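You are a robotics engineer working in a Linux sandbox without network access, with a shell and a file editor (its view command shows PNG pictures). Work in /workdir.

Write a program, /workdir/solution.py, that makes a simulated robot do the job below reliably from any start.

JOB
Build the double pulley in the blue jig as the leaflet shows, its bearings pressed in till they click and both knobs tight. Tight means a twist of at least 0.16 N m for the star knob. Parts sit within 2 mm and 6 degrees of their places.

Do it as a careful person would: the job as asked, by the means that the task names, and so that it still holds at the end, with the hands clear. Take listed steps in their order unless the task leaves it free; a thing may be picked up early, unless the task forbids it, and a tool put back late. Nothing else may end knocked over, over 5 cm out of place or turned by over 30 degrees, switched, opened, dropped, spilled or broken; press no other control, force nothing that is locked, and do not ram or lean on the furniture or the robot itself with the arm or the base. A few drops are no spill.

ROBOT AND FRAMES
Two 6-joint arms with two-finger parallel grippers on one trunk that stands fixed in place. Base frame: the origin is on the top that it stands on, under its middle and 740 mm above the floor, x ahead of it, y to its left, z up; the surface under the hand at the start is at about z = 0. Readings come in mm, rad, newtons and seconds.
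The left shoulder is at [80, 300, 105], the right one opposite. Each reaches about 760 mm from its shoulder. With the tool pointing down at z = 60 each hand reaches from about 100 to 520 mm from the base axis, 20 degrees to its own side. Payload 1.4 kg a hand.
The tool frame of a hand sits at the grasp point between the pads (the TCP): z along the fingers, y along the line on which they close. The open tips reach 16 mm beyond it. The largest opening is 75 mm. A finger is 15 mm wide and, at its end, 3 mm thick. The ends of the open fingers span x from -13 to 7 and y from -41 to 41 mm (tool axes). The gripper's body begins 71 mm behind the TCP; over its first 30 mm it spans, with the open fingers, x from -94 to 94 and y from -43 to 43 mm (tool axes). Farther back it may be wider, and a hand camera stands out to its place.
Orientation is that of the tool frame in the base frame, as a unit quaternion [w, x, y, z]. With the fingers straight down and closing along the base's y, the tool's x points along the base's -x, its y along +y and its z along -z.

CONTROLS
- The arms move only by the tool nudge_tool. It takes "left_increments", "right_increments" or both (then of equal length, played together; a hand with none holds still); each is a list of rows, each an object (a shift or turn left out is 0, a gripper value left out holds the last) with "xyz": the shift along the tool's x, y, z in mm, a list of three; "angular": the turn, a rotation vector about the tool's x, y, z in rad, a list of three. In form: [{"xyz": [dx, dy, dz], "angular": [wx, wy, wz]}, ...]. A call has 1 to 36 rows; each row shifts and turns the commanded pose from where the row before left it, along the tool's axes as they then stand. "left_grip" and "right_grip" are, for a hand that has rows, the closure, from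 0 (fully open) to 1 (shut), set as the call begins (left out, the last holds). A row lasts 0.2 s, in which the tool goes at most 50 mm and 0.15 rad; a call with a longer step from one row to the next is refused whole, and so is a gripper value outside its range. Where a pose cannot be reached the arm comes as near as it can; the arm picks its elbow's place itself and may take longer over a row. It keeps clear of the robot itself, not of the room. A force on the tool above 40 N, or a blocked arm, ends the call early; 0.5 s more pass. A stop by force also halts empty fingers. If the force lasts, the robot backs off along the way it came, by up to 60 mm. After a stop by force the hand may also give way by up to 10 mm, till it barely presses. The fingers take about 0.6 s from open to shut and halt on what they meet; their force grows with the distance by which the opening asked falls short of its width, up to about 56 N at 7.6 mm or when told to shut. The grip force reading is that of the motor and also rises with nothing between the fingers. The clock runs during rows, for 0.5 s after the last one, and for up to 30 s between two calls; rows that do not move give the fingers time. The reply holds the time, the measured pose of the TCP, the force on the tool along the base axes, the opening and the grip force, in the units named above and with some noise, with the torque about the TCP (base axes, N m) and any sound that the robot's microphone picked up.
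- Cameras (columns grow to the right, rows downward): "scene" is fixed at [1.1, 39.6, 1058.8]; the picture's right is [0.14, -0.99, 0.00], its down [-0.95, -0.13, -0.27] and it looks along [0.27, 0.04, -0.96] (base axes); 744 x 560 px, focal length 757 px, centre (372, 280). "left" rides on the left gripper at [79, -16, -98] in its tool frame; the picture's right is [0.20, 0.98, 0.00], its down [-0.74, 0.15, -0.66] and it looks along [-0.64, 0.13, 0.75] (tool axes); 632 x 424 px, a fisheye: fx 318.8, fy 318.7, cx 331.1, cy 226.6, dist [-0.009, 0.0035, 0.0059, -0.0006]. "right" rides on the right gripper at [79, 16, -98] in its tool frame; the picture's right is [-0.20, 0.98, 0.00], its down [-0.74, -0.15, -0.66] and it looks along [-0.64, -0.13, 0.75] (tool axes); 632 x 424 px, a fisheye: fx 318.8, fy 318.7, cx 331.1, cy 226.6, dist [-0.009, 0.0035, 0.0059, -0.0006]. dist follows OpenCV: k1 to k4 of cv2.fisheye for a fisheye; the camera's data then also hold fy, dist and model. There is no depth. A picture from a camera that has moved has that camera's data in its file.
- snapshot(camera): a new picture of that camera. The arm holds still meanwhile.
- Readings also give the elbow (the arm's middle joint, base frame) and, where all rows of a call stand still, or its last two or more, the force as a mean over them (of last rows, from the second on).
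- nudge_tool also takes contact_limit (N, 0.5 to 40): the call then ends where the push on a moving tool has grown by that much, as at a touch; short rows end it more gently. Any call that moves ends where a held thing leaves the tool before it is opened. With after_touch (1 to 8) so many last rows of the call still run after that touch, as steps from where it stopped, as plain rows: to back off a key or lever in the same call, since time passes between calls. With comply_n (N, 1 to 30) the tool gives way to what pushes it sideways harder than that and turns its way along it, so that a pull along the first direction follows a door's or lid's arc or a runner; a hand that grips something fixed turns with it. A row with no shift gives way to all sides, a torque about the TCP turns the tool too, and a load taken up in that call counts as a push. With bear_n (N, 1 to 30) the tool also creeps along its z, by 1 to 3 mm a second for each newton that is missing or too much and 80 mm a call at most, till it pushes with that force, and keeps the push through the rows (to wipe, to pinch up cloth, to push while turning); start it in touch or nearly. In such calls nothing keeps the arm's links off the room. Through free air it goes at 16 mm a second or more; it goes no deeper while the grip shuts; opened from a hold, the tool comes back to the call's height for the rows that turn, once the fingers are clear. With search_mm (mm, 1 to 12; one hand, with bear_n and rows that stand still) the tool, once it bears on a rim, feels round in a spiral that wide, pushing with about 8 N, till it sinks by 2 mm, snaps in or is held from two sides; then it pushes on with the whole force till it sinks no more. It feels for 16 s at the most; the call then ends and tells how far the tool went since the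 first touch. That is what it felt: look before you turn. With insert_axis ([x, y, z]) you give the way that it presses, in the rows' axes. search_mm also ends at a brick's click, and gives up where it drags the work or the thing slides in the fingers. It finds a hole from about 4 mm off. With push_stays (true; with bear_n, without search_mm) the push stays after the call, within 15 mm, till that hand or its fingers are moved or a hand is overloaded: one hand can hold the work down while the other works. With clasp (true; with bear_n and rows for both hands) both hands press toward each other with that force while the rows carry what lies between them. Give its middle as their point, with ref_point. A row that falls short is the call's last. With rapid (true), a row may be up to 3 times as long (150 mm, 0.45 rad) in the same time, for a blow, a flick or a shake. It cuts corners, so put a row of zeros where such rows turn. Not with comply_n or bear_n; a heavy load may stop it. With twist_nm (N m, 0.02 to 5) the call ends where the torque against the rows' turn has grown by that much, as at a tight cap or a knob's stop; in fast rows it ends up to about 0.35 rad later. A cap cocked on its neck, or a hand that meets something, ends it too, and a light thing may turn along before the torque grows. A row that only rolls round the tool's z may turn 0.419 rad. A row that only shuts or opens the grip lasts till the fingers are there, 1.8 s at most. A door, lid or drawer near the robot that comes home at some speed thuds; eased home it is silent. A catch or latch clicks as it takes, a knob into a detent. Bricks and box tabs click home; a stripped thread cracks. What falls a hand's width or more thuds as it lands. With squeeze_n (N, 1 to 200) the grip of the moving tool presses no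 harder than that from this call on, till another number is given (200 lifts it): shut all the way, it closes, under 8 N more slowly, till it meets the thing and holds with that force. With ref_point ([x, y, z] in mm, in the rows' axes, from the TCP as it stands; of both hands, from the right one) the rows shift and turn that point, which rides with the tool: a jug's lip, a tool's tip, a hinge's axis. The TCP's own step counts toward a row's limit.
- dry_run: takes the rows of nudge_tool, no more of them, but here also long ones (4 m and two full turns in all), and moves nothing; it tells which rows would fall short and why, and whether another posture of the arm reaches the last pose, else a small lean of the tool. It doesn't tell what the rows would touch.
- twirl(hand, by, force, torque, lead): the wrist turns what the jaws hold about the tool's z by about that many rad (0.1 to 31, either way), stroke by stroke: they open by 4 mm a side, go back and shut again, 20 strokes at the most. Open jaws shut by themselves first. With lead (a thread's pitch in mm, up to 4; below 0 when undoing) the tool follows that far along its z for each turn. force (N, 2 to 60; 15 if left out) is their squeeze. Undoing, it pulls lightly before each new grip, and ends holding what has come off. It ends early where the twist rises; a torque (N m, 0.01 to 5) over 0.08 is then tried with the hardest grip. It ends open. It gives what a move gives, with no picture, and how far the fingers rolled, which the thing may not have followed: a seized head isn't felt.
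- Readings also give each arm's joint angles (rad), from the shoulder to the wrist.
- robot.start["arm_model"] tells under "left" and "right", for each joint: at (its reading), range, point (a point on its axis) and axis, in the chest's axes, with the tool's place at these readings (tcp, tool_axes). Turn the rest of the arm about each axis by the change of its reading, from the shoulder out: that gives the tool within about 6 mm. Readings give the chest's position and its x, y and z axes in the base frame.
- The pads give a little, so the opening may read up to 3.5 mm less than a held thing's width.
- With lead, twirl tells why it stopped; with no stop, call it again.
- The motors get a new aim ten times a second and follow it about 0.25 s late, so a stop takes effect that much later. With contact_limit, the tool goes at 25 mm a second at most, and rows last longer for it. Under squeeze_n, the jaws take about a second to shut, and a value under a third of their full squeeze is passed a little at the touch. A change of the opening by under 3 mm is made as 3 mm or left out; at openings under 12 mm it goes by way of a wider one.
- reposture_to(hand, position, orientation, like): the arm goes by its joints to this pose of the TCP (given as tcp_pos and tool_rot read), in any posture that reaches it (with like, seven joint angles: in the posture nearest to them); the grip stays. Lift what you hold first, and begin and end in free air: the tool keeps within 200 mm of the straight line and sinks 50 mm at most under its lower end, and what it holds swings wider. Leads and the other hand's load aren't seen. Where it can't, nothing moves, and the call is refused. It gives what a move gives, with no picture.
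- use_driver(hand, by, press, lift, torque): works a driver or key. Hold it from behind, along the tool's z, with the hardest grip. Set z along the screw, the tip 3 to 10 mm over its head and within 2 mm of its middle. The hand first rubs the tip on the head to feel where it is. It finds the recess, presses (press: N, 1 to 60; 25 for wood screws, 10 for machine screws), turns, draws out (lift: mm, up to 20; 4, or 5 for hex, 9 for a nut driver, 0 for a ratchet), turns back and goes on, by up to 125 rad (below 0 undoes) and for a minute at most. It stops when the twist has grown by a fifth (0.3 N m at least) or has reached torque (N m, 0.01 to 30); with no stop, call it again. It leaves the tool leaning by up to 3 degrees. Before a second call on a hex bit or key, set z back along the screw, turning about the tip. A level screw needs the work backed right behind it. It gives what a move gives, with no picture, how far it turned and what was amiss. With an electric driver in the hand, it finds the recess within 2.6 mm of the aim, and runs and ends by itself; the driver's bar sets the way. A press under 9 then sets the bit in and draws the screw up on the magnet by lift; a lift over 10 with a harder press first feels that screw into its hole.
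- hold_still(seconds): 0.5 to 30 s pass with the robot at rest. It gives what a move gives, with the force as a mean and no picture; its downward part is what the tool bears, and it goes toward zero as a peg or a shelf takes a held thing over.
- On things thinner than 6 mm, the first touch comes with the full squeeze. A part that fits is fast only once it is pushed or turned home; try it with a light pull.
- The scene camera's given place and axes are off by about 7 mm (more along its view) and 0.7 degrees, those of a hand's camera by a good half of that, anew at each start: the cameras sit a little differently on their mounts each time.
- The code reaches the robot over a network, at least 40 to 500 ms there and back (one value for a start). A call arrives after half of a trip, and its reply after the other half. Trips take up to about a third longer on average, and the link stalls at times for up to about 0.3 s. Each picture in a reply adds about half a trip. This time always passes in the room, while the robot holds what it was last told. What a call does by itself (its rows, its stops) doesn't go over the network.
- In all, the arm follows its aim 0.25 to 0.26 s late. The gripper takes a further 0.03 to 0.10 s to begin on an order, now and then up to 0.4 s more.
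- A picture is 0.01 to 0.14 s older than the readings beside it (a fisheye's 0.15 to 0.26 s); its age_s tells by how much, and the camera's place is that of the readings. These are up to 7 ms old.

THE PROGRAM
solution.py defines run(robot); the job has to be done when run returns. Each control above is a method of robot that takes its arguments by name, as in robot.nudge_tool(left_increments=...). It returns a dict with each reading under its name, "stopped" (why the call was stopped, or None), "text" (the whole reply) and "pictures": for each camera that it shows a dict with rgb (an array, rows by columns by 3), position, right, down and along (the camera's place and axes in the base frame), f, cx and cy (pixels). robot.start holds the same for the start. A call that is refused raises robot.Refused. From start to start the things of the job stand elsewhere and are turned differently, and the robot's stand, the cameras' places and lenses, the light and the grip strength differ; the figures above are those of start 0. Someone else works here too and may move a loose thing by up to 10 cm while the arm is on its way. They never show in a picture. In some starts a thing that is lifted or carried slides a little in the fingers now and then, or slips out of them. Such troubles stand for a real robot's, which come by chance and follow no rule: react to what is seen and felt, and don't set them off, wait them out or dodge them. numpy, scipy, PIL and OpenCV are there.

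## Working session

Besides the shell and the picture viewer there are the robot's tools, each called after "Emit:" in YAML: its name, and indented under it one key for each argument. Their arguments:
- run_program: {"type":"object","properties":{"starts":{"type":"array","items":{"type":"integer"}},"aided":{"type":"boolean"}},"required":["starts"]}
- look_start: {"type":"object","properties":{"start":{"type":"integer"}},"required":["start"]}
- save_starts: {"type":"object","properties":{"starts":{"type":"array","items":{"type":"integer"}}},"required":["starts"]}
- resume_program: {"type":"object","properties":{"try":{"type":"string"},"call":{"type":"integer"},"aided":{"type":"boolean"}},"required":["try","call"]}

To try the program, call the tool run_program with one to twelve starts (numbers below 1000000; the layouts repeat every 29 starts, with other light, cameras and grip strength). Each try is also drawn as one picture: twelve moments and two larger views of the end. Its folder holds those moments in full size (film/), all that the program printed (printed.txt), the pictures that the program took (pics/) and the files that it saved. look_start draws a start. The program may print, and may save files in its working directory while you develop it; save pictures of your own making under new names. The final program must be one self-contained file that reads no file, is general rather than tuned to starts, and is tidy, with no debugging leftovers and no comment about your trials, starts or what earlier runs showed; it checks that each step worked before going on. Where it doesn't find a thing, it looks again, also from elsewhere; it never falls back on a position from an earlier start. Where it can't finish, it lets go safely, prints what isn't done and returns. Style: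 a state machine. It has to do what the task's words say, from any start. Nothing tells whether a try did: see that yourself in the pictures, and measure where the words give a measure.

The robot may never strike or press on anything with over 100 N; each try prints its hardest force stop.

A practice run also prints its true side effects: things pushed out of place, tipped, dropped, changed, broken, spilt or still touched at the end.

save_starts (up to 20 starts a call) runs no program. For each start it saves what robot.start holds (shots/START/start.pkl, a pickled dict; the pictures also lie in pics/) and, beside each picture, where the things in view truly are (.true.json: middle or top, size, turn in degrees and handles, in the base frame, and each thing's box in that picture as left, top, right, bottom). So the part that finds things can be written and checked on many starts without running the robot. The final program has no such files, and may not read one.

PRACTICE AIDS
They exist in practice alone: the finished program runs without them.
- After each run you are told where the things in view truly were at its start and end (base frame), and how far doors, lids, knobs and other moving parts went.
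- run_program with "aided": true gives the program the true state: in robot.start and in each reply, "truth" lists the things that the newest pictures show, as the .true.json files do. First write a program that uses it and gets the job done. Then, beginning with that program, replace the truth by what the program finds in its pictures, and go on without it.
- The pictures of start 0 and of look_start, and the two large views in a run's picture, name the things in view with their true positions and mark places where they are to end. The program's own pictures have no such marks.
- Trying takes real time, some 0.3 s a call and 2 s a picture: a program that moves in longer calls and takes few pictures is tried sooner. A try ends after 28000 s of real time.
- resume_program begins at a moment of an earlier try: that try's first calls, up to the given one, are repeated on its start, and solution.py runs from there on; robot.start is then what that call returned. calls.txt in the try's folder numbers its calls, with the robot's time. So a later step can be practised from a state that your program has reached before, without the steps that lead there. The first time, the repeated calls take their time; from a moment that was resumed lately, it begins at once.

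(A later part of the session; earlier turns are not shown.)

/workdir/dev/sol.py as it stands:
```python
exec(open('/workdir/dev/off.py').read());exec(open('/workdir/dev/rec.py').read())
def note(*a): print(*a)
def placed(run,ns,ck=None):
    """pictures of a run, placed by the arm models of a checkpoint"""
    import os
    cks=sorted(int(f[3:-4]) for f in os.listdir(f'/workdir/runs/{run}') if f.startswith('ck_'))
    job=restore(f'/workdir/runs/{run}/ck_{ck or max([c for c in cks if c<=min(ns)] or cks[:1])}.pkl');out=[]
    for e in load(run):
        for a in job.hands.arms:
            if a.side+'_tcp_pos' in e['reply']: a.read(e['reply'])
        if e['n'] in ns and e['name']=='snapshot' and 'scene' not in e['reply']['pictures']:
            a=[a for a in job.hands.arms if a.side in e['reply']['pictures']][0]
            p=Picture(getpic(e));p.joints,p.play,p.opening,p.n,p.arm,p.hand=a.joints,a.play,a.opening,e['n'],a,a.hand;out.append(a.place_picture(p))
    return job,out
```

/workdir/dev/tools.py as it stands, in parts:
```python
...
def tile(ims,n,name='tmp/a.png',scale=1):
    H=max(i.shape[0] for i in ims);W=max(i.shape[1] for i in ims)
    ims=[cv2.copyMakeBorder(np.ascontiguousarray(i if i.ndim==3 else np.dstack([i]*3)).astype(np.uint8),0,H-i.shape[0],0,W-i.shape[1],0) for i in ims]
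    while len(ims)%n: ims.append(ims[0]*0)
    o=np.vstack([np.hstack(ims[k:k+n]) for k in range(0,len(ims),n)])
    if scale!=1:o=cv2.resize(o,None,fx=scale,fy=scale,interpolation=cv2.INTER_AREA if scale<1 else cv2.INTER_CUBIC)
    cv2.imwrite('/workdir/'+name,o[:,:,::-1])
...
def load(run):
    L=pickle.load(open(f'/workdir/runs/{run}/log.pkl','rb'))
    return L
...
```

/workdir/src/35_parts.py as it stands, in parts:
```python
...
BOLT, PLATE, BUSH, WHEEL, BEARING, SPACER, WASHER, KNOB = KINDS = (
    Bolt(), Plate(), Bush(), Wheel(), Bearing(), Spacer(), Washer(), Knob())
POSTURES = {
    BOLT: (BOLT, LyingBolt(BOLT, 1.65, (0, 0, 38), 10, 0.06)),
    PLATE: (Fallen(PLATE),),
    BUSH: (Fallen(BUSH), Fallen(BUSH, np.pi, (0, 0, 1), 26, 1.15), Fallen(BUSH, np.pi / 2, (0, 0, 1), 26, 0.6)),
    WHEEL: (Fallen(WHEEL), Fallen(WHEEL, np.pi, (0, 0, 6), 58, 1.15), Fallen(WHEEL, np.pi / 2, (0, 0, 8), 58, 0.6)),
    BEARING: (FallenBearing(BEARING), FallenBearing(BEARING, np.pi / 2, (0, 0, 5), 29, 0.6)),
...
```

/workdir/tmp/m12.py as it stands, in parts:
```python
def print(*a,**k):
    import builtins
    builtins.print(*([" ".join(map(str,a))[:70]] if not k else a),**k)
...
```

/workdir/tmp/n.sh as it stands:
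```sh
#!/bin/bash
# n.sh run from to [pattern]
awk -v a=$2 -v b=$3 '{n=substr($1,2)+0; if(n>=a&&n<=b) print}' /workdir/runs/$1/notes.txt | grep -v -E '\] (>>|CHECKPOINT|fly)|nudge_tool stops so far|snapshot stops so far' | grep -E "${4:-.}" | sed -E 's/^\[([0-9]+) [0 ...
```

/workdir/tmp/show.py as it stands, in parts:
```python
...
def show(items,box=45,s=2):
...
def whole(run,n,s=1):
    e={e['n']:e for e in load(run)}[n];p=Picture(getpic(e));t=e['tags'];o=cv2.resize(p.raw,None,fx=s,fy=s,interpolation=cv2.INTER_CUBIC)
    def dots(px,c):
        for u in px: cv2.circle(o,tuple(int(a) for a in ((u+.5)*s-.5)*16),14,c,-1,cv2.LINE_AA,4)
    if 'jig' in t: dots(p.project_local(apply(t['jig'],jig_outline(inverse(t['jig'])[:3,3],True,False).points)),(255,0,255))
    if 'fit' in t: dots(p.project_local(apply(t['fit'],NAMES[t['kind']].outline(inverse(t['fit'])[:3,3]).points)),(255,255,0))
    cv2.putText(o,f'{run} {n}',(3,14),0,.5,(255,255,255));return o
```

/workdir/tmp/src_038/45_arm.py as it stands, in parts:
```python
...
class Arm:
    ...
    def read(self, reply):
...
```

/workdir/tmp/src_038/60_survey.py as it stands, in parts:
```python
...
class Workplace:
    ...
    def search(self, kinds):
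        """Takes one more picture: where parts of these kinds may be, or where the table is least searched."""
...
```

```bash
cd /workdir; W=150 tmp/n.sh 038_start307 100 441 'DROP|SETBACK|DO |tip |way out|felt|grasp off' | head -70; for r in 305 309 312 313; do echo == $r; W=130 tmp/n.sh 038_start$r 0 2000 'SEATED\? washer' | tail -3; done
```

```text
102 DO side plate left 0.2 False [347.3 461.5] 0.0 pitch 0.0
111 grasp off [-0.7 -0.4 -0.7] <339,464 z16-19 y-76 t0>
115 SETBACK the side plate slipped out of the left hand 
115 DROP side plate [349.0 121.0 90.3] <387,123 z-1-17 y-82 t168> <426,486 z16-19 y-76 t0>
134 DO side plate left 0.8 False [403.9 121.5] 0.0 pitch 0.0
136 way out [41.5 27.7 0. ] 0.4 0.0
174 DO axle bolt on the left left 12.4 True [422.1 107.6] 1.6 pitch 0.0
187 grasp off [0.7 0.9 0.0] <396,98 z-6-28 y141 t103>
189 SETBACK the grip on the axle bolt is 0 mm wide 
192 DO axle bolt on the left right 12.9 True [420.6 96.1] 1.6 pitch 0.4
207 grasp off [0.4 1.7 3.0] <396,98 z-6-28 y141 t103>
209 SETBACK the grip on the axle bolt is 0 mm wide 
212 DO axle bolt on the left left 13.3 True [415.3 100.4] 1.6 pitch 0.2
228 grasp off [0.8 0.1 -0.1 ] <396,98 z-6-28 y141 t103>
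230 SETBACK the grip on the axle bolt is 0 mm wide 
233 DO axle bolt on the left right 14.1 True [419.4 94.0] 1.6 pitch 0.4
248 grasp off [0.2 0.2 0.2] <396,98 z-6-28 y141 t103>
250 SETBACK the grip on the axle bolt is 0 mm wide 
253 DO axle bolt on the left left 14.6 True [415.9 100.2] 1.6 pitch 0.0
268 grasp off [-0.0 0.0 0.8] <396,98 z-6-28 y141 t103>
270 SETBACK the grip on the axle bolt is 0 mm wide 
273 DO axle bolt on the left left 13.8 True [384.6 172.6] 1.6 pitch 0.1
275 way out [15.6 78.4 0. ] 0.1 0.0
307 DO axle bolt on the left left 12.4 True [398.4 246.1] 1.6 pitch 0.0
309 DO axle bolt on the left left 12.9 True [422.9 108.1] 1.6 pitch 0.1
311 DO axle bolt on the left left 13.8 True [429.6 105.7] 1.6 pitch 0.4
313 DO axle bolt on the left left 13.8 True [382.0 232.8] 1.6 pitch 0.1
315 DO axle bolt on the left left 12.6 True [422.4 106.3] 1.6 pitch 0.0
317 DO axle bolt on the left left 15.2 True [431.1 105.3] 1.6 pitch 0.6
322 DO axle bolt on the left left 13.8 True [421.5 103.7] 1.6 pitch 0.4
324 DO axle bolt on the left right 15.9 True [428.3 103.0] 1.6 pitch 0.4
338 grasp off [1.3 0.3 -0.3] <396,98 z-6-28 y141 t103>
340 SETBACK the grip on the axle bolt is 0 mm wide 
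343 DO axle bolt on the left left 15.8 True [415.9 99.5] 1.6 pitch 0.1
357 grasp off [0.4 -0.5 0.2] <396,98 z-6-28 y141 t103>
359 SETBACK the grip on the axle bolt is 0 mm wide 
362 DO axle bolt on the left left 13.4 True [379.3 228.6] 1.6 pitch 0.0
364 DO axle bolt on the left left 12.9 True [422.2 107.4] 1.6 pitch 0.1
366 DO axle bolt on the left left 13.9 True [430.3 105.8] 1.6 pitch 0.4
383 grasp off [-0.7 -2.2 -1.8 ] <396,98 z-6-28 y141 t103>
385 SETBACK the grip on the axle bolt is 0 mm wide 
388 DO axle bolt on the left left 16.6 True [383.8 236.7] 1.6 pitch 0.8
393 DO axle bolt on the left left 16.7 True [429.5 103.4] 1.6 pitch 0.7
395 DO axle bolt on the left left 14.2 True [414.9 115.5] 1.6 pitch 0.1
397 DO axle bolt on the left left 15.4 True [430.2 103.7 ] 1.6 pitch 0.1
411 grasp off [-0.3 0.2 -0.8] <399,93 z-5-21 y119 t91>
413 SETBACK the grip on the axle bolt is 0 mm wide 
416 DO axle bolt on the left left 15.4 True [438.1 105.7] 1.6 pitch 0.1
418 DO axle bolt on the left right 16.5 True [432.1 102.4] 1.6 pitch 0.4
433 grasp off [0.0 -0.2 0.0] <399,93 z-5-21 y119 t91>
435 SETBACK the grip on the axle bolt is 0 mm wide 
== 305
502 SEATED? washer on the right 0.6 [-0.1 -0.3 -0.0] <328,85 z49-52 y-52 t0>
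544 SEATED? washer on the left 0.6 [-0.1 -0.2 0.2] <328,166 z49-52 y0 t0>
603 SEATED? washer on the right 0.6 [-0.2 0.3 -1.6] <327,85 z49-52 y-52 t0>
== 309
497 SEATED? washer on the left 0.6 [-0.1 -0.3 0.0] <328,-35 z49-52 y-85 t0>
524 SEATED? washer on the right 0.6 [-0.0 -0.6 -1.2] <327,-115 z49-52 y-85 t0>
583 SEATED? washer on the right 0.6 [-0.4 -0.8 -0.2] <327,-115 z49-52 y-86 t0>
== 312
719 SEATED? washer on the right 0.7 [-0.0 -0. -0. ] <327,85 z49-52 y-51 t0>
747 SEATED? washer on the left 0.6 [0.5 -0.2 0.7] <327,164 z49-52 y-77 t0>
812 SEATED? washer on the right 0.6 [-0.0 0.1 -0.7] <327,85 z49-52 y-51 t0>
== 313
536 SEATED? washer on the right 0.6 [-0.2 -0.1 -0.8] <327,86 z49-52 y-120 t0>
564 SEATED? washer on the left 0.6 [-0.4 -0.1 0.1] <328,166 z49-52 y-66 t0>
626 SEATED? washer on the right 0.6 [-0.2 0.0 -0.2] <328,85 z49-52 y-120 t0>
```

```bash
cd /workdir && grep -n -i -E 'above 40|overload|blocked|backs off|force on the tool (was|rose|ex)' runs/038_start308/notes.txt | cut -c1-220 | head; grep 'robot:' runs/038_start308/notes.txt | sed -E 's/^\[[^]]*\]//; s/[0-9.]+/N/g' | cut -c1-120 | sort | uniq -c | sort -rn | head; W=110 tmp/n.sh 038_start312 0 2000 'DO ' 
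```

```text
      3    robot: nudge_tool stopped in row N (left hand): the torque grew by the amount asked
      2    robot: nudge_tool heard: snap
      1    robot: nudge_tool stopped in row N (left hand): the force on the tool passed its limit at N N (the readings are from 
39 DO axle bolt on the left left 0.1 False [324.1 6.6] 0.0 pitch 0.0
65 DO axle bolt on the right left 0.1 False [388.3 201.1] 0.0 pitch 0.0
89 DO side plate left 0.9 False [331.1 398.5] 0.0 pitch 0.1
135 DO flanged bush on the left left 0.0 False [210.3 57.3] 0.0 pitch 0.0
171 DO flanged bush on the right left 0.0 False [323.2 509.7] 0.0 pitch 0.0
204 DO pulley wheel on the left left 0.0 False [259.9 -37.6] 0.0 pitch 0.0
238 DO pulley wheel on the right right 0.4 False [261.4 -329.8] 0.0 pitch 0.3
430 DO ball bearing on the left left 0.0 False [378.5 -28.0] 0.0 pitch 0.0
475 DO ball bearing on the right right 0.4 False [403.9 -299.4] 0.0 pitch 0.3
574 DO spacer on the right right 0.4 False [426.8 -196.2 ] 0.0 pitch 0.3
624 DO spacer on the left left 0.8 False [472.5 -39.8 ] 0.0 pitch 0.4
653 DO side plate left 0.7 False [410.7 356.7] 0.0 pitch 0.1
655 DO side plate left 1.6 False [411.3 356.3] 0.0 pitch 0.3
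682 DO washer on the right right 0.4 False [266.2 -193.2] 0.0 pitch 0.3
719 DO washer on the left left 0.8 False [218.1 -202.9] 0.0 pitch 0.4
747 DO star knob on the left left 0.1 False [267.0 239.9] 0.0 pitch 0.0
812 DO star knob on the right right 2.5 True [327.0 -110.1] 0.0 pitch 0.0
837 DO star knob on the right left 0.0 False [140. 100.] 0.0 pitch 0.0
```

```bash
cd /workdir && grep -n -B9 -A6 'passed its limit' runs/038_start308/notes.txt | cut -c1-200; echo; W=150 tmp/n.sh 038_start312 0 430 'learnt|peck|ALIGN|in hand|jig ' | tail -48 | head -36;  W=190 tmp/n.sh 038_start312 0 60 'learnt'
```

```text
381-[489 690s 1004] look_at star knob 0.8 [1.26 1.27 1.78]
382-[494 696s 1007] grasp off [-0.2  -0.09 -0.48] <253,-98 z0-21 y-84 t0>
383-[495 697s 1008] gripped 35.3
384-[496 697s 1009] in hand 0.7 0.55 [ 1.25 -0.    0.21] [ 0.04 -0.4   0.17] | 0.56 [ 1.57  0.07 -0.1 ] [ 0.05 -1.32  0.08] 35.3 <253,-98 z0-21 y-84 t1>
385-[496 697s 1009] >> start_thread
386-[497 699s 1011] fly left [0.   0.08 0.16 0.24]
387-[501 710s 1029] in hand 0.07 0.06 [ 0.1  -0.14 -0.26] [0.   0.   0.15] | 0.11 [-4.38 -0.07  1.85] [-0.    8.05  7.78] 35.3 <323,63 z59-87 y144 t10>
388-[501 710s 1029] jig [ 3 16  0 17] 61 [-0.44 -1.49 -0.48] [-0.05 -1.26 -0.02]
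389-[507 717s 1097] ALIGN knob 1.71 0.84 -3.22 0.01
390:[509 719s 1124]   robot: nudge_tool stopped in row 2 (left hand): the force on the tool passed its limit at 42 N (the readings are from after the stop)
391-[509 719s 1124] knob down [ 1.84 -1.96  9.23] [-1.3  3.8 15.6] 0.0
392-[511 726s 1205] knob started [216. 216.] 68.95 [-3.1 -2.8 17.6] <327,68 z59-83 y-73 t4>
393-[511 726s 1205] >> wind
394-[513 734s 1275] stroke 216.0 6.7 [ 0.76 -0.52 -7.13] [-0.09 -0.01  0.08] [ 2.3 -2.5  1.3] 35.3 False
395-[513 734s 1275] >> wind
396-[515 743s 1342] stroke 216.0 5.8 [ 1.04 -0.09 -7.65] [-0.03 -0.01  0.07] [ 2.1 -4.2 -0.1] 35.3 False

257 ALIGN wheel -0.3 7.5 1.1 0.2
260 peck (0, 0) [0.4 0.1 0.8] -1.4 3.9 <319,89 z61-78 y0 t0>
262 in hand 0.9 0.9 [0.0 -0.0 -0.1 ] [-0.0 -0.1] | 0.9 [0.1 -0.0 -0.1] [-0.0 -0.2] 57.3 <320,90 z69-85 y0 t0>
268 ALIGN wheel 0.1 5.5 0.9 0.2
271 peck (1.7, 0) [2.6 -0.1 1.6 ] -2.0 3.4 <322,87 z61-78 y0 t0>
273 in hand 0.9 0.8 [0.1 -0.0 -0.0] [-0.0 -0.2] | 0.8 [0.2 -0.0 -0.1] [-0.0 -0.3 ] 57.3 <322,87 z68-85 y0 t1>
279 ALIGN wheel -0.9 0.9 0.1 0.2
283 peck (-1.7, 0) [0.6 1.3 1.3] -8.5 -0.0 <328,88 z53-71 y0 t2>
293 ALIGN wheel 0.0 4.6 1.4 0.2
296 peck (0, 0) [0.3 -0.5 -0.3] -2.8 2.6 <325,88 z28-45 y0 t1>
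298 in hand 0.8 0.7 [0. -0.0 -0.0] [-0.0 -0.1] | 0.7 [0.0 -0.0 -0.0] [-0.0 -0.2 ] 57.3 <325,88 z31-49 y0 t1>
302 ALIGN wheel 0.7 2.9 2.8 0.2
306 peck (1.7, 0) [-0.0 0.2 0.2] -3.2 5.2 <325,88 z28-45 y0 t1>
308 in hand 0.8 0.7 [0.0 -0. -0.0] [-0.0 -0.1] | 0.7 [0.1 -0.0 -0.1] [-0.0 -0.2] 57.3 <325,87 z36-53 y0 t1>
312 ALIGN wheel 2.4 2.8 2.1 0.2
315 peck (-1.7, 0) [0.1 -0.0 0.4] -3.0 2.4 <326,89 z28-45 y-1 t1>
317 in hand 0.8 0.7 [0.0 0. -0.1 ] [-0.0 -0.1 ] | 0.7 [0.2 -0.0 -0.2] [-0.0 -0.2] 57.3 <327,91 z34-52 y-1 t1>
323 ALIGN wheel -0.1 2.4 2.5 0.2
327 peck (0, 1.7) [0.7 -0.5 -0.4] -3.7 4.7 <325,88 z28-45 y-1 t1>
329 in hand 0.8 0.7 [-0.1 0.0 0.1] [-0.0 0.1] | 0.7 [-0.2 0.0 0.2] [-0. 0.2] 57.3 <325,89 z33-51 y0 t2>
332 ALIGN wheel 1.6 4.7 2.2 0.2
336 peck (0, -1.7) [-0.3 0.5 1.3] -3.1 5.3 <325,88 z28-45 y0 t1>
338 in hand 0.8 0.7 [-0.0 0.0 0.0] [-0.0 0. ] | 0.7 [-0.0 0.0 0.0] [-0.0 0.0] 57.3 <326,88 z33-51 y0 t1>
343 ALIGN wheel 0.8 2.3 2.2 0.2
347 peck (2, 2) [0.3 -0.0 0.8] -3.1 5.3 <324,87 z28-45 y-1 t1>
349 in hand 0.8 0.7 [-0.0 0.0 0.0] [0. 0.] | 0.7 [-0.1 0.0 0.1] [0.0 0.0] 57.3 <322,88 z34-52 y0 t1>
355 ALIGN wheel 1.5 4.0 1.7 0.2
358 peck (-2, -2) [-0.2 0.2 -0.1] -2.8 2.7 <326,89 z27-45 y0 t1>
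360 in hand 0.8 0.7 [0.0 0.0 -0.0] [-0.0 -0.0] | 0.7 [0.1 0. -0.1] [-0.0 -0.1] 57.3 <327,90 z33-51 y0 t1>
366 ALIGN wheel 0.8 5.1 2.5 0.2
369 peck (2, -2) [-0.6 0.4 0.5] -2.7 2.7 <324,87 z28-45 y0 t1>
371 in hand 0.8 0.7 [0.0 -0.0 -0.0] [0. -0.1] | 0.7 [0.0 -0.0 -0.0] [0. -0.1] 57.3 <324,87 z34-52 y0 t1>
377 ALIGN wheel 2.0 -0.4 2.1 0.2
381 peck (-2, 2) [-0.3 0.9 -0.5 ] -3.4 5.0 <326,89 z28-45 y0 t1>
383 in hand 0.8 0.7 [0.0 0.0 -0.0] [-0.0 0.0] | 0.7 [0.1 -0.0 -0.1] [-0.0 -0.0] 57.3 <327,90 z33-51 y0 t1>
389 ALIGN wheel -0.5 2.3 1.5 0.2
19 learnt left 1242 [0.3 0.3 0.5 0.6 0.5 0.4 0.5 0.4 0.6] [0.9 0.4 -0.7 -1.1 0.0 -0.8 0.0 -0.0 0.9 1.3 0.1 0.0] [-11.6 -5.5 0.3 -0.2 -0.0 -0.4]
39 learnt right 356 [0.4 0.9 0.5 3.0 0.4 1.7 1.1 1.1] [0.5 -0.0 -0.3 -7.2 -2.1 0.7 0.0 -0.0 0.8 0.7 0.3 0.0] [-31.2 -1.3 1.3 1.2 0.0 -1.0]
```

```bash
cd /workdir && W=150 tmp/n.sh 038_start307 170 235 'look_at|fallen axle' | head -30; python3 - <<'E'
exec(open('/workdir/tmp/show.py').read())
L=load('038_start307')
ns=[e['n'] for e in L if e['tags'].get('kind')=='axle bolt' and e['n']>174]
print(ns)
NAMES['axle bolt']=POSTURES[BOLT][1]
tile(show([('038_start307',ns[:8])],110,1)+show([('038_start307',ns[10:18])],110,1),6)
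E
```

```text
171 fallen axle bolt 1.6 [380.5 171.3 9.1] 1.0 0.7 0.3 0.2 <354,171 z1-37 y-92 t103>
174 fallen axle bolt 1.6 [422.1 107.6 9.2] 1.0 0.8 0.4 0.2 <396,98 z-6-28 y141 t103>
174 fallen axle bolt 1.6 [384.4 172.1 6.3] 1.0 0.8 0.4 0.3 <354,171 z1-37 y-92 t103>
176 look_at axle bolt 0.8 [0.9 -10.3 9.1]
176 fallen axle bolt 1.6 [382.0 171.9 5.4] 1.0 0.9 0.4 0.4 <354,171 z1-37 y-92 t103>
176 fallen axle bolt 1.6 [422.3 96.6 18.4] 1.0 0.8 0.4 0.4 <396,98 z-6-28 y141 t103>
178 look_at axle bolt 0.7 [-1.7 -0.5 0.5]
195 look_at axle bolt 0.7 [-1.7 4.0 -1.0]
195 fallen axle bolt 1.6 [420.2 100.5 17.9] 1.0 0.7 0.3 0.3 <396,98 z-6-28 y141 t103>
197 look_at axle bolt 0.6 [-3.5 0.2 -1.0]
215 look_at axle bolt 0.7 [5.9 -2.6 2.1]
215 fallen axle bolt 1.6 [386.4 172.3 4.8] 1.0 0.9 0.4 0.4 <354,171 z1-37 y-92 t103>
215 fallen axle bolt 1.6 [421.4 97.9 19. ] 1.0 0.7 0.3 0.3 <396,98 z-6-28 y141 t103>
217 look_at axle bolt 0.6 [-1.9 -3.7 0. ]
[176, 178, 195, 197, 215, 217, 236, 238, 256, 258, 275, 309, 311, 313, 315, 317, 319, 324, 327, 329, 346, 348, 364, 366, 368, 370, 390, 395, 397, 399, 401, 418, 421, 423]
```

View /workdir/tmp/a.png

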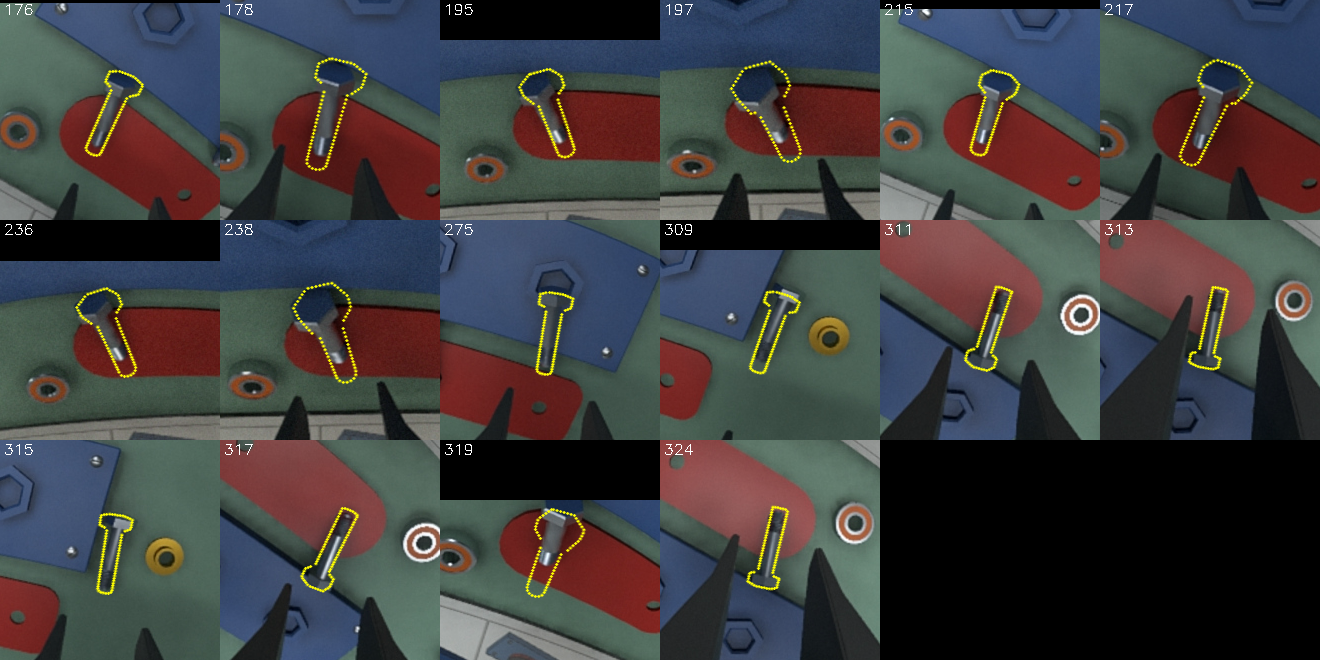

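```bash
cd /workdir && W=150 tmp/n.sh 038_start312 238 257 'in hand|jig |gripped|grasp'; W=150 tmp/n.sh 038_start312 389 430 'peck|down|SEATED|felt'; W=150 tmp/n.sh 038_start312 475 720 'jig |ALIGN|DO' | cut -c1-70 | head -40; python3 - <<'E'
exec(open('/workdir/tmp/show.py').read())
L=load('038_start312');ns=[e['n'] for e in L if 'jig' in e['tags'] and 238<e['n']<620];print(ns)
tile([whole('038_start308',496),whole('038_start308',501),whole('038_start312',ns[0]),whole('038_start312',[n for n in ns if n>475][0])],2)
E
```

```text
238 jig [24 19 21 19] 83 [0.3 -1.1 0.4] [-0.1 0.6 -0.0]
248 grasp off [0.2 0.2 -0.2 ] <261,-324 z0-16 y-38 t0>
249 gripped 57.3
250 in hand 1.0 0.9 [-0.1 0.1 0.2] [-0.4 -0.7] | 0.9 [0.1 0.0 -0.0] [-0.4 -1.2] 57.3 <260,-324 z0-16 y-38 t0>
254 in hand 0.9 0.8 [0.2 -0.0 -0.2] [-0.0 -0.3] | 0.8 [0.5 -0.1 -0.4] [-0.0 -0.6] 57.3 <331,85 z67-84 y0 t1>
254 jig [7 22 19 8] 56 [-5.5 2.9 -0.0] [0.4 0.1 0.5 ]
392 peck (3.4, 0) [-0.4 -0.1 -0.9] -3.0 2.4 <324,86 z28-45 y0 t1>
402 peck (-3.4, 0) [0.4 -0.0 0.6] -3.0 2.4 <327,89 z28-45 y-1 t1>
413 peck (0, 3.4) [1.6 -1.2 -0.3] -2.6 2.8 <325,88 z27-45 y-1 t2>
424 peck (0, -3.4) [-0.3 0.0 0.4] -3.0 2.4 <325,88 z28-45 y-1 t1>
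430 SEATED? pulley wheel on the right 1.0 [-0.3 -0.0 -0.2] <328,85 z22-38 y-1 t0>
475 DO ball bearing on the right right 0.4 False [403.9 -299.4] 0.0 pi
491 jig [9 22 21 6] 58 [-3.5 2.4 -1.1 ] [0.3 0.2 0.4 ]
494 ALIGN bearing -0.9 0.5 -0.3 0.2
505 ALIGN bearing -2.4 -1.8 -0.4 0.2
511 ALIGN bearing -2.9 -1.8 -0.4 0.2
517 ALIGN bearing -1.5 2.2 -0.5 0.2
523 ALIGN bearing -2.1 -3.8 -0.4 0.2
531 ALIGN bearing -2.1 2.8 0.3 0.2
536 ALIGN bearing -3.6 -3.3 -1.2 0.2
546 ALIGN bearing -2.8 1.8 -1.0 0.2
559 jig [11 21 19 12] 63 [-5.0 -0.8 1.2] [0.4 0.2 -0.1]
563 jig [14 24 24 10] 72 [1.1 -0.6 -0.1 ] [0.0 0.2 -0.0]
574 DO spacer on the right right 0.4 False [426.8 -196.2 ] 0.0 pitch 0
589 jig [10 21 20 10] 61 [-5.0 1.8 -0.3] [0.3 0.2 0.3]
595 ALIGN spacer 1.3 6.4 2.1 0.2
603 ALIGN spacer 0.7 2.2 0.8 0.2
612 ALIGN spacer -1.0 -0.7 0.8 0.2
624 jig [11 21 19 11] 62 [-6.2 -0.7 1.4] [0.4 0.1 -0.0]
624 DO spacer on the left left 0.8 False [472.5 -39.8 ] 0.0 pitch 0.4
640 jig [24 24 19 3] 86 [-0.2 -0.3 0.2] [-0.2 0.9 -0.0]
641 ALIGN spacer 1.5 -0.3 1.7 0.3
653 jig [24 24 24 7] 95 [-0.1 0.1 0.5] [-0.1 1.0 -0.0]
653 DO side plate left 0.7 False [410.7 356.7] 0.0 pitch 0.1
655 DO side plate left 1.6 False [411.3 356.3] 0.0 pitch 0.3
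669 jig [24 14 1 3] 42 [-0.1 0.0 0.2] [-0.1 0.0 -0.2]
671 ALIGN plate -0.7 -1.2 -0.1 0.3
682 jig [24 16 24 10] 74 [-0.1 -0.2 0.8] [-0.1 0.2 -0.1 ]
682 DO washer on the right right 0.4 False [266.2 -193.2] 0.0 pitch 0.
698 jig [0 11 24 4] 86 [-0.7 0.2 -2.0] [0.2 -0.6 0.1]
700 ALIGN washer 1.5 3.3 0.5 0.3
709 ALIGN washer 0.8 -0.4 0.9 0.3
719 jig [0 22 24 4] 112 [-3.2 1.1 -2.3] [0.1 -0.8 0.3 ]
719 DO washer on the left left 0.8 False [218.1 -202.9] 0.0 pitch 0.4
[254, 430, 446, 461, 464, 491, 559, 563, 589]
```

View /workdir/tmp/a.png

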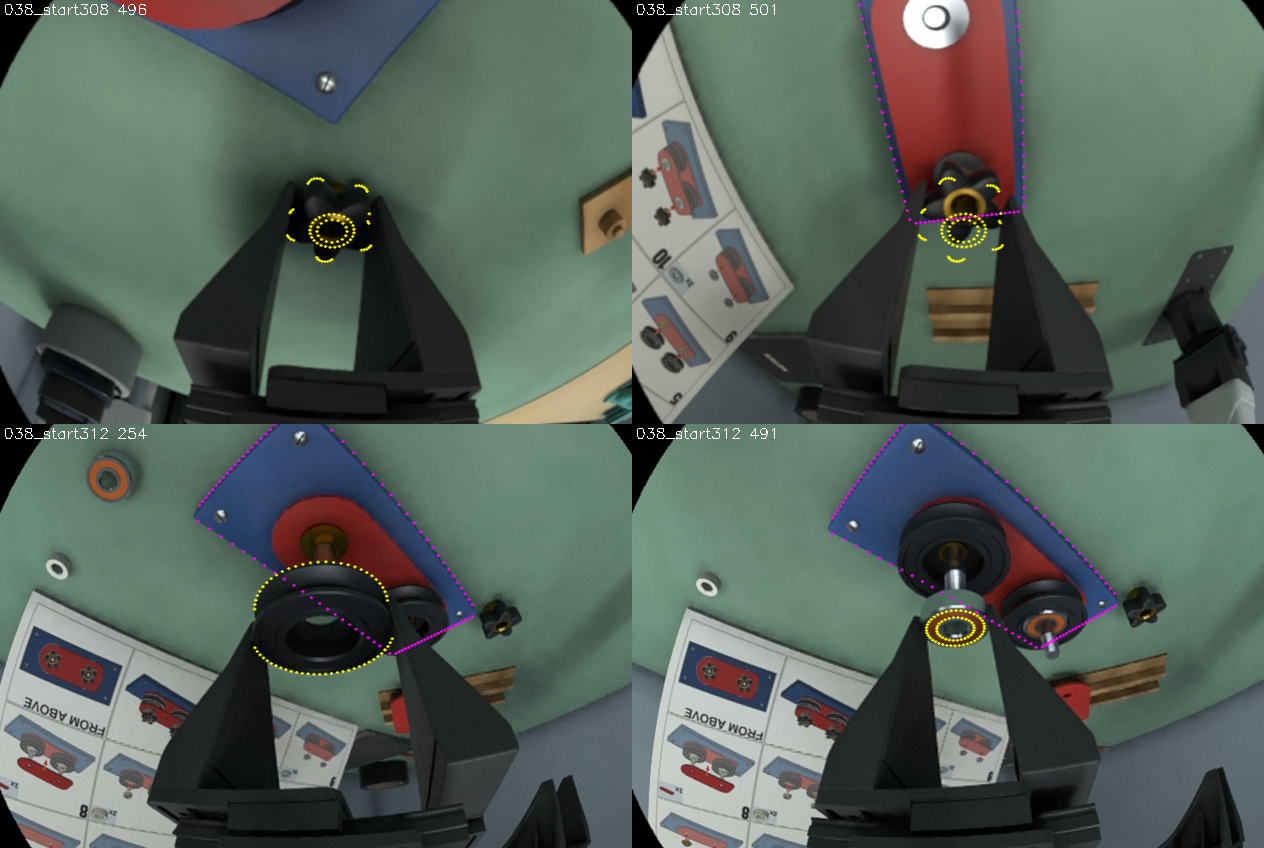

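```bash
cd /workdir && cat src/30_jig.py src/40_model.py; sed -n '/^class Fit/,$p' src/20_picture.py
```

```text
# ----------------------------------------------------------------------------
# The jig. Its frame lies on the table under its middle, x away from the robot.
# ----------------------------------------------------------------------------

JIG_HALF = np.array([41.95, 100.0])
JIG_TOP = 8.1
COLLAR_TOP = 14.4
AXLES = np.array([[0.0, 40.0, 0.0], [0.0, -40.0, 0.0]])
JIG_CORNERS = np.array([[x * JIG_HALF[0], y * JIG_HALF[1], JIG_TOP] for x, y in ((1, 1), (-1, 1), (-1, -1), (1, -1))])
HEX_FLATS = ring(1.0, 0.0, 6)


def jig_outline(eye, inner_edges, collars):
    """The jig's edges as seen from a point in its frame; the first 96 points are its silhouette, side by side."""
    outline, facing = Outline(), []
    for start, end in zip(JIG_CORNERS, np.roll(JIG_CORNERS, -1, 0)):
        along = (end - start) / norm(end - start)
        outward = np.cross(along, UP)
        slope = (eye - start) @ outward / eye[2]
        drop = JIG_TOP * UP * (slope > 0)
        outline.line(start + 4 * along - drop, end - 4 * along - drop, outward, 'jig', 'table', 24)
        if slope > 0.3 and inner_edges:
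            facing.append((start + 4 * along - 0.1 * outward, end - 4 * along - 0.1 * outward, outward, 16))
    for axle in AXLES if collars else ():
        for outward in HEX_FLATS:
            middle, along = axle + 15.0 * outward + COLLAR_TOP * UP, 5 * np.cross(UP, outward)
            if (eye - middle) @ outward > 0.35 * eye[2]:
                facing.append((middle - along, middle + along, outward, 5))
    for start, end, outward, count in facing:
        outline.line(start, end, outward, 'jig', 'darker', count)
    return outline


def fit_jig(picture, jig, shift, turn, reaches, collars=True, cover=None):
    """The jig in a picture, if it may be so far off its pose; cover is the outline of what lies on top."""
    start, cover = inverse(picture.pose) @ jig, cover or Outline()
    eye, spread = apply(inverse(jig), picture.pose[:3, 3]), [shift] * 3 + [turn] * 3
    outline = jig_outline(eye, False, False).include(cover, pose())
    fit = Fit(picture, outline, lambda x: start @ small_pose(x), spread, reaches, 2.5)
    outline = jig_outline(inverse(fit.local)[:3, 3], True, collars).include(cover, pose())
    fit = Fit(picture, outline, lambda x: start @ small_pose(x), spread, (2, 2), 1.5, fit.x)
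    fit.sides = fit.good[:96].reshape(4, 24).sum(1)
    return fit


def find_jig(picture):
    """The jig's fit in a picture from a roughly known place, or None."""
    plan = Plan(picture, (60, -400), (620, 400), 5.0)
    yaws = np.radians(np.arange(-90, 90, 7.5))
    scores = plan.slabs('jig', JIG_TOP, JIG_HALF, 20, yaws) * ramp(plan.ring('table', 0, 60, 125, 0.6), 0.1, 0.6)
    for _, place, index in plan.peaks(scores.max(0), 0.35, 100, 2):
        jig = flat_pose(*place, yaws[scores[(slice(None), *index)].argmax()])
        fit = fit_jig(picture, jig, 12, 0.06, (20, 12, 7, 4))
        if fit.sides.min() >= 6 and fit.sides.sum() >= 50 and fit.pose[2, 2] > 0.98 and abs(fit.pose[2, 3]) < 50:
            return fit
    return None


# ----------------------------------------------------------------------------
# Where a hand truly is, learnt from pictures of the jig.
# ----------------------------------------------------------------------------

class ArmModel:
    """The hand's true pose for read joint angles: offsets, sag and play of the joints, and the arm's seat."""

    SPREAD = np.concatenate([np.radians([4, 3, 3, 3, 3, 3]), np.radians([0.05, 0.08, 0.5, 1.2]), np.radians([0.15, 0.15]),
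                             [25, 25, 1.5], [1.0, 1.0, 1.0], np.radians([0.4, 0.4, 0.4])])
    USUAL = np.concatenate([np.zeros(6), np.radians([0, 0, 0.75, 2.2]), np.radians([0.1, 0.03]), np.zeros(9)])
    LINK_BALLS = ((1, 0.35, 42), (1, 0.68, 42), (1, 1.0, 48), (2, 0.33, 48), (2, 0.66, 40), (2, 1.0, 42), (3, 1.0, 42))
    HAND_BALLS = np.array([(0, 0, -130, 42), (-44, 0, -78, 55), (84, 0, -112, 34), (30, 0, -95, 36), (-10, 0, -20, 40)])
    RADII = np.array([ball[-1] for ball in (*LINK_BALLS, *HAND_BALLS)])

    def __init__(self, side, mount):
        self.side, self.mount = side, mount
        self.terms = self.USUAL.copy()
        self.sights = []

    def errors(self, joints, play, terms):
        errors = terms[:6] + 0 * joints
        errors[..., 1:5] += terms[6:10] * gravity_torques(self.side, joints)[..., 1:5]
        errors[..., [0, 5]] -= terms[10:12] * np.asarray(play)
        return errors

    def hand(self, joints, play=(0, 0), terms=None):
        terms = self.terms if terms is None else terms
        tool = forward(self.side, joints + self.errors(joints, play, terms))
        return shifted(tool, terms[12:15]) @ small_pose(terms[15:])

    def joints(self, hand, play=(0, 0)):
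        """The joint readings at which the hand is truly at these poses."""
        true = backward(self.side, shifted(hand @ inverse(small_pose(self.terms[15:])), -self.terms[12:15]))
        return true - self.errors(true - self.errors(true, play, self.terms), play, self.terms)

    def balls(self, joints):
        """The middles of balls that cover the arm and its hand."""
        places, _, tool = chain(self.side, joints + self.errors(joints, (0, 0), self.terms))
        links = np.stack([(1 - share) * places[..., k, :] + share * places[..., k + 1, :] for k, share, _ in self.LINK_BALLS], -2)
        return np.concatenate([links, apply(tool, self.HAND_BALLS[:, :3])], -2) + self.terms[12:15]

    def nearness(self, joints, other):
        """For joint angles: 0 if the arm keeps well clear of the other arm's balls, over 6 if it would touch them."""
        gaps = norm(self.balls(joints)[..., None, :] - other) - self.RADII[:, None] - self.RADII
        gap = np.nan_to_num(gaps.min((-1, -2)))
        return 6 * ramp(-gap, -50, -15) + 1.5 * ramp(-gap, -85, -50)

    def learn(self, picture, corners, seen):
        """Adds a picture in which points with known places were seen at these places in the camera's frame."""
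        self.sights.append((picture.joints, picture.play, corners, seen))
        joints, play, corners, seen = (np.array(column) for column in zip(*self.sights))
        seen = seen / norm(seen)[..., None]

        def residuals(x):
            cameras = self.hand(joints, play, self.USUAL + x * self.SPREAD) @ self.mount
            local = apply(inverse(cameras), corners)
            return np.concatenate([(local / norm(local)[..., None] - seen).ravel() / 0.003, x])

        robust = np.concatenate([np.full(seen.size, 3.0), np.full(len(self.SPREAD), 30.0)])
        x = least_squares(residuals, (self.terms - self.USUAL) / self.SPREAD, 4, robust if len(seen) > 3 else None)
        self.terms = self.USUAL + x * self.SPREAD
        self.misfit = residuals(x)[:seen.size].reshape(len(seen), -1).std(1)  # dev


class Fit:
    """An outline fitted to a picture. place(x) is its pose in the camera's frame; x stays near 0 by spread."""

    def __init__(self, picture, outline, place, spread, reaches, gap=2.0, guess=None):
        image, view = picture.rgb(), picture.open_view()
        spread = np.asarray(spread, float)
        self.x = np.zeros(len(spread)) if guess is None else guess
        for reach in reaches:
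            edges, normals, found, shown = find_edges(picture, image, view, outline, place(self.x), reach, gap)
            noise = max(0.4, reach / 6)

            def residuals(x):
                pixels = picture.project_local(apply(place(x), outline.points[found]))
                misses = ((pixels - edges[found]) * normals[found]).sum(1)
                return np.concatenate([misses / noise, 2 * x / spread])

            robust = np.concatenate([np.full(found.sum(), 1.2), np.full(len(spread), 6.0)])
            self.x = least_squares(residuals, self.x, 4, robust)
        self.local = place(self.x)
        self.pose = picture.pose @ self.local
        self.misses = ((picture.project_local(apply(self.local, outline.points)) - edges) * normals).sum(1)
        self.good = found & (np.abs(self.misses) < 1.0)
        self.share = self.good.sum() / max(shown.sum(), 0.5 * len(shown))
        self.merit = (found * np.exp(-(self.misses / 0.8) ** 2)).sum() / max(shown.sum(), 0.5 * len(shown))
        self.edges, self.outline = edges, outline
```

```bash
cd /workdir && cat src/45_arm.py; python3 - <<'E'
import glob,re,numpy as np
R=[]
for f in sorted(glob.glob('runs/0[23][0-9]_*/notes.txt')):
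    for l in open(f):
        m=re.search(r'learnt (\w+) \d+ \[(.*?)\] \[(.*?)\] \[(.*?)\]',l)
        if m and int(f[5:8])>=23:
            mis,t=np.array(m[2].split(),float),np.array(m[3].split(),float)
            R.append((mis.max(),np.median(mis),t[10],t[11],f[5:17],m[1]))
R.sort(reverse=True)
for r in R[:10]: print(r)
p=np.array([r[2] for r in R]);print(len(p),np.percentile(p,[0,2,10,25,50,75,90,98,100]),np.percentile([r[3] for r in R],[0,2,10,50,90,98,100]),np.percentile([r[0] for r in R],[10,50,90]))
E
```

```text
# ----------------------------------------------------------------------------
# An arm: moves to true poses, grips and looks.
# ----------------------------------------------------------------------------

FULL_OPENING = 75.0
TIP_POINT = np.array([0.0, 0.0, TIP])


class Setback(Exception):
    """A step did not work."""


def turn_between(first, second):
    return np.arccos(np.clip(((first[..., :3, :3] * second[..., :3, :3]).sum((-1, -2)) - 1) / 2, -1, 1))


class Arm:
    def __init__(self, robot, side):
        self.robot, self.side = robot, side
        self.joints, self.play, self.clicks = None, np.zeros(2), 0
        self.read(robot.start)
        self.aim = self.tool
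        self.model = ArmModel(side, inverse(self.tool) @ Picture(robot.start['pictures'][side]).pose)
        self.load = None

    def read(self, reply):
        w, x, y, z = reply[self.side + '_tool_rot']
        self.tool = pose(reply[self.side + '_tcp_pos'], Rotation.from_quat([x, y, z, w]).as_matrix())
        self.opening = reply[self.side + '_gripper_width']
        self.force = np.array(reply[self.side + '_wrist_force'])
        self.torque = np.array(reply[self.side + '_ft_torque'])
        self.stopped = reply['stopped']
        self.clicks += any(line.startswith('heard') and ('snap' in line or 'click' in line) for line in reply['text'].splitlines())
        self.passes(backward(self.side, self.tool))

    def passes(self, joints):
        """Keeps track of the side on which the first and the last joint have taken up their play."""
        if self.joints is not None:
            self.play = np.clip(self.play + (joints - self.joints)[[0, 5]] / 0.0018, -1, 1)
        self.joints = joints

    @property
    def hand(self):
        return self.model.hand(self.joints, self.play)

    def room(self, hands):
        return joint_room(self.model.joints(hands))

    def within_reach(self, hands):
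        """These poses, leaning away from the shoulder about the fingertips as far as the joints need it."""
        tips = apply(hands, TIP_POINT[None])[..., 0, :]
        outward = (tips - shoulder(self.side)) * [1, 1, 0]
        axis = np.cross(outward / norm(outward)[..., None], UP)
        result, room = hands.copy(), self.room(hands)
        for lean in np.arange(0.04, 1.0, 0.04):
            if np.all(room > 0.05):
                break
            rot = from_rotvec(lean * axis) @ hands[..., :3, :3]
            leaning = pose(tips - TIP * rot[..., 2], rot)
            better = (room <= 0.05) & (self.room(leaning) > room)
            result = np.where(better[..., None, None], leaning, result)
            room = self.room(result)
        return result

    def send(self, path, opening=None, onward=False, wait=0, **options):
        """Runs through joint angles after wait still rows, from where the arm is or, if onward, from its last aim."""
        path = np.reshape(path, (-1, 6))
        if not np.isfinite(path).all():
            raise Setback('out of the %s arm\'s reach' % self.side)
        tools = np.concatenate([(self.aim if onward else self.tool)[None], forward(self.side, path)])
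        rows = [{}] * wait + [{'xyz': step[:3, 3].tolist(), 'angular': to_rotvec(step[:3, :3]).tolist()}
                              for step in inverse(tools[:-1]) @ tools[1:]]
        if opening is not None:
            options[self.side + '_grip'] = float(np.clip(1 - opening / FULL_OPENING, 0, 1))
        for first in range(0, len(rows), 36):
            reply = self.robot.nudge_tool(**{self.side + '_increments': rows[first:first + 36]}, **options)
            if reply['stopped'] or 'would meet' in reply['text']:
                break
        for joints in path[:-1] if len(path) > 3 and not reply['stopped'] else ():
            self.passes(joints)
        self.read(reply)
        self.aim = self.tool if self.stopped or 'would meet' in reply['text'] else tools[-1]
        if self.load is not None and opening is None and not self.holds():
            raise Setback('the %s slipped out of the %s hand' % (self.load.kind.name, self.side))
        if 'would meet' in reply['text']:
            raise Setback('the robot\'s own body is in the %s arm\'s way' % self.side)

    def holds(self):
        return self.load is not None and self.opening > 0.6 * self.load.kind.width

    def glide(self, waypoints, opening=None):
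        """Goes through free air by way of these joint angles, starting and ending gently."""
        corners = np.vstack([self.joints, waypoints])
        if not np.isfinite(corners).all():
            raise Setback('out of the %s arm\'s reach' % self.side)
        dense = np.vstack([np.linspace(a, b, 20, endpoint=False) for a, b in zip(corners, corners[1:])] + [corners[-1]])
        tools = forward(self.side, dense)
        effort = np.max([norm(np.diff(tools[:, :3, 3], axis=0)) / 36, turn_between(tools[:-1], tools[1:]) / 0.115,
                         np.abs(np.diff(dense, axis=0)).max(1) / 0.14], 0)
        spent = np.concatenate([[0], np.cumsum(effort + 1e-6)])
        shares = np.cumsum([0.5] + [1.0] * int(spent[-1]) + [0.5, 0.2])
        path = np.stack([np.interp(shares / shares[-1] * spent[-1], spent, column) for column in dense.T], 1)
        self.send(path, opening)
        if not self.stopped and norm(self.tool[:3, 3] - self.aim[:3, 3]) > 14:
            note('glide off', self.tool[:3, 3] - self.aim[:3, 3])
            self.send(np.linspace(self.joints, path[-1], 4)[1:])
        if self.stopped:
            raise Setback('the %s arm was stopped on its way' % self.side)

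    def line(self, target, step, start=None):
        """Joint angles along the straight line to a true pose, at most step apart."""
        start = self.hand if start is None else start
        turn, shift = to_rotvec(start[:3, :3].T @ target[:3, :3]), target[:3, 3] - start[:3, 3]
        count = int(np.ceil(max(norm(shift) / step, norm(turn) / 0.11, 0.5)))
        shares = np.arange(1, count + 1)[:, None] / count
        hands = pose(start[:3, 3] + shares * shift, start[:3, :3] @ from_rotvec(shares * turn))
        moves = (self.model.joints(target, self.play) - self.joints)[[0, 5]]
        path = self.model.joints(hands, np.where(np.abs(moves) > 0.0006, np.sign(moves), self.play))
        if joint_room(path).min() < min(-0.02, joint_room(self.joints) - 0.05):
            raise Setback('out of the %s arm\'s reach' % self.side)
        return path

    def miss(self, target):
        """Where the fingertips are, from where a pose has them."""
        return apply(self.hand, TIP_POINT) - apply(target, TIP_POINT)

    def move(self, target, aside=2.0, high=3.0, step=10.0, tries=4, opening=None):
        """Goes straight through free air to a true pose, and corrects till it is that near."""
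        for _ in range(tries):
            miss = self.miss(target)
            if opening is None and norm(miss[:2]) + 8 * turn_between(self.hand, target) < aside and abs(miss[2]) < high:
                break
            self.send(self.line(target, step), opening)
            opening = None
            if self.stopped:
                raise Setback('the %s arm was stopped on its way' % self.side)

    @property
    def aimed(self):
        return self.model.hand(backward(self.side, self.aim), self.play)

    def push(self, target, step=4.0, **options):
        """Shifts the aim straight to a true pose; what is in the way bears the soft joints' force."""
        self.send(self.line(target, step, self.aimed), onward=True, **options)

    def sink(self, target, stride=3.2):
        """Lowers the hand to a pose in strides and stops where something bears it; True if it does."""
        height = self.aimed[2, 3] - target[2, 3]
        for height in np.linspace(height, 0, max(int(np.ceil(height / stride)), 1) + 1)[1:]:
            before = self.hand[2, 3]
            self.push(shifted(target, height * UP), stride / 2)
            if self.stopped or (self.lag() > 2.4 and before - self.hand[2, 3] < 0.5 * stride):
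                return True
        return False

    def lag(self):
        return self.hand[2, 3] - self.aimed[2, 3]

    def ease(self, lift=0.0):
        """Takes the push off what the hand bears on."""
        self.push(shifted(self.aimed, (self.lag() + lift) * UP))

    def set_jaws(self, opening):
        self.send([], opening, True, 1)

    def look(self):
        picture = Picture(self.robot.snapshot(camera=self.side)['pictures'][self.side])
        picture.joints, picture.play, picture.opening = self.joints, self.play, self.opening
        return self.place_picture(picture)

    def place_picture(self, picture):
        """Sets a picture's pose and hidden part by what is known of the arm by now."""
        picture.pose = self.model.hand(picture.joints, picture.play) @ self.model.mount
        picture.hidden[:] = 0
        hide_fingers(picture, self.model.mount, picture.opening)
        return picture

    def find_fingers(self, pictures):
        """Finds the camera's true seat on the hand from pictures of the open fingers."""
        for picture in pictures:
            picture.hidden[:] = 0
        fits = [fit_fingers(picture, self.model.mount, picture.opening) for picture in pictures]
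        shifts = [fit.x for fit in fits if fit.share > max(0.45, 0.8 * max(other.share for other in fits))]
        if not shifts:
            raise Setback('the %s fingers do not show' % self.side)
        self.model.mount = pose(-np.median(shifts, 0)) @ self.model.mount

    def tucked(self, swing, roll=0.0, radius=230.0):
        """A high pose near the shoulder; swing and roll count outward from straight ahead."""
        swing, roll = SIDES[self.side] * np.asarray(swing), SIDES[self.side] * np.asarray(roll)
        place = np.stack([radius * np.cos(swing), radius * np.sin(swing), 55 + 0 * swing], -1) + shoulder(self.side)
        return pose(place, tool_rot(swing + roll))


(np.float64(3.07), np.float64(1.045), np.float64(0.33), np.float64(0.09), '038_start312', 'right')
(np.float64(2.1), np.float64(1.0350000000000001), np.float64(-0.19), np.float64(-0.24), '038_start314', 'right')
(np.float64(0.91), np.float64(0.59), np.float64(0.1), np.float64(-0.0), '033_start184', 'right')
(np.float64(0.89), np.float64(0.475), np.float64(0.12), np.float64(0.07), '028_start143', 'left')
(np.float64(0.88), np.float64(0.31), np.float64(0.2), np.float64(0.03), '038_start307', 'left')
(np.float64(0.85), np.float64(0.435), np.float64(0.12), np.float64(0.15), '038_start309', 'left')
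(np.float64(0.83), np.float64(0.54), np.float64(0.05), np.float64(0.0), '038_start307', 'right')
(np.float64(0.76), np.float64(0.475), np.float64(0.07), np.float64(0.2), '023_start106', 'right')
(np.float64(0.75), np.float64(0.515), np.float64(0.12), np.float64(0.03), '028_start132', 'right')
(np.float64(0.75), np.float64(0.435), np.float64(0.06), np.float64(0.07), '038_start310', 'left')
104 [-0.19    0.0006  0.053   0.0775  0.11    0.14    0.16    0.2     0.33  ] [-0.24   -0.0882 -0.027   0.04    0.12    0.17    0.23  ] [0.4   0.525 0.74 ]
```

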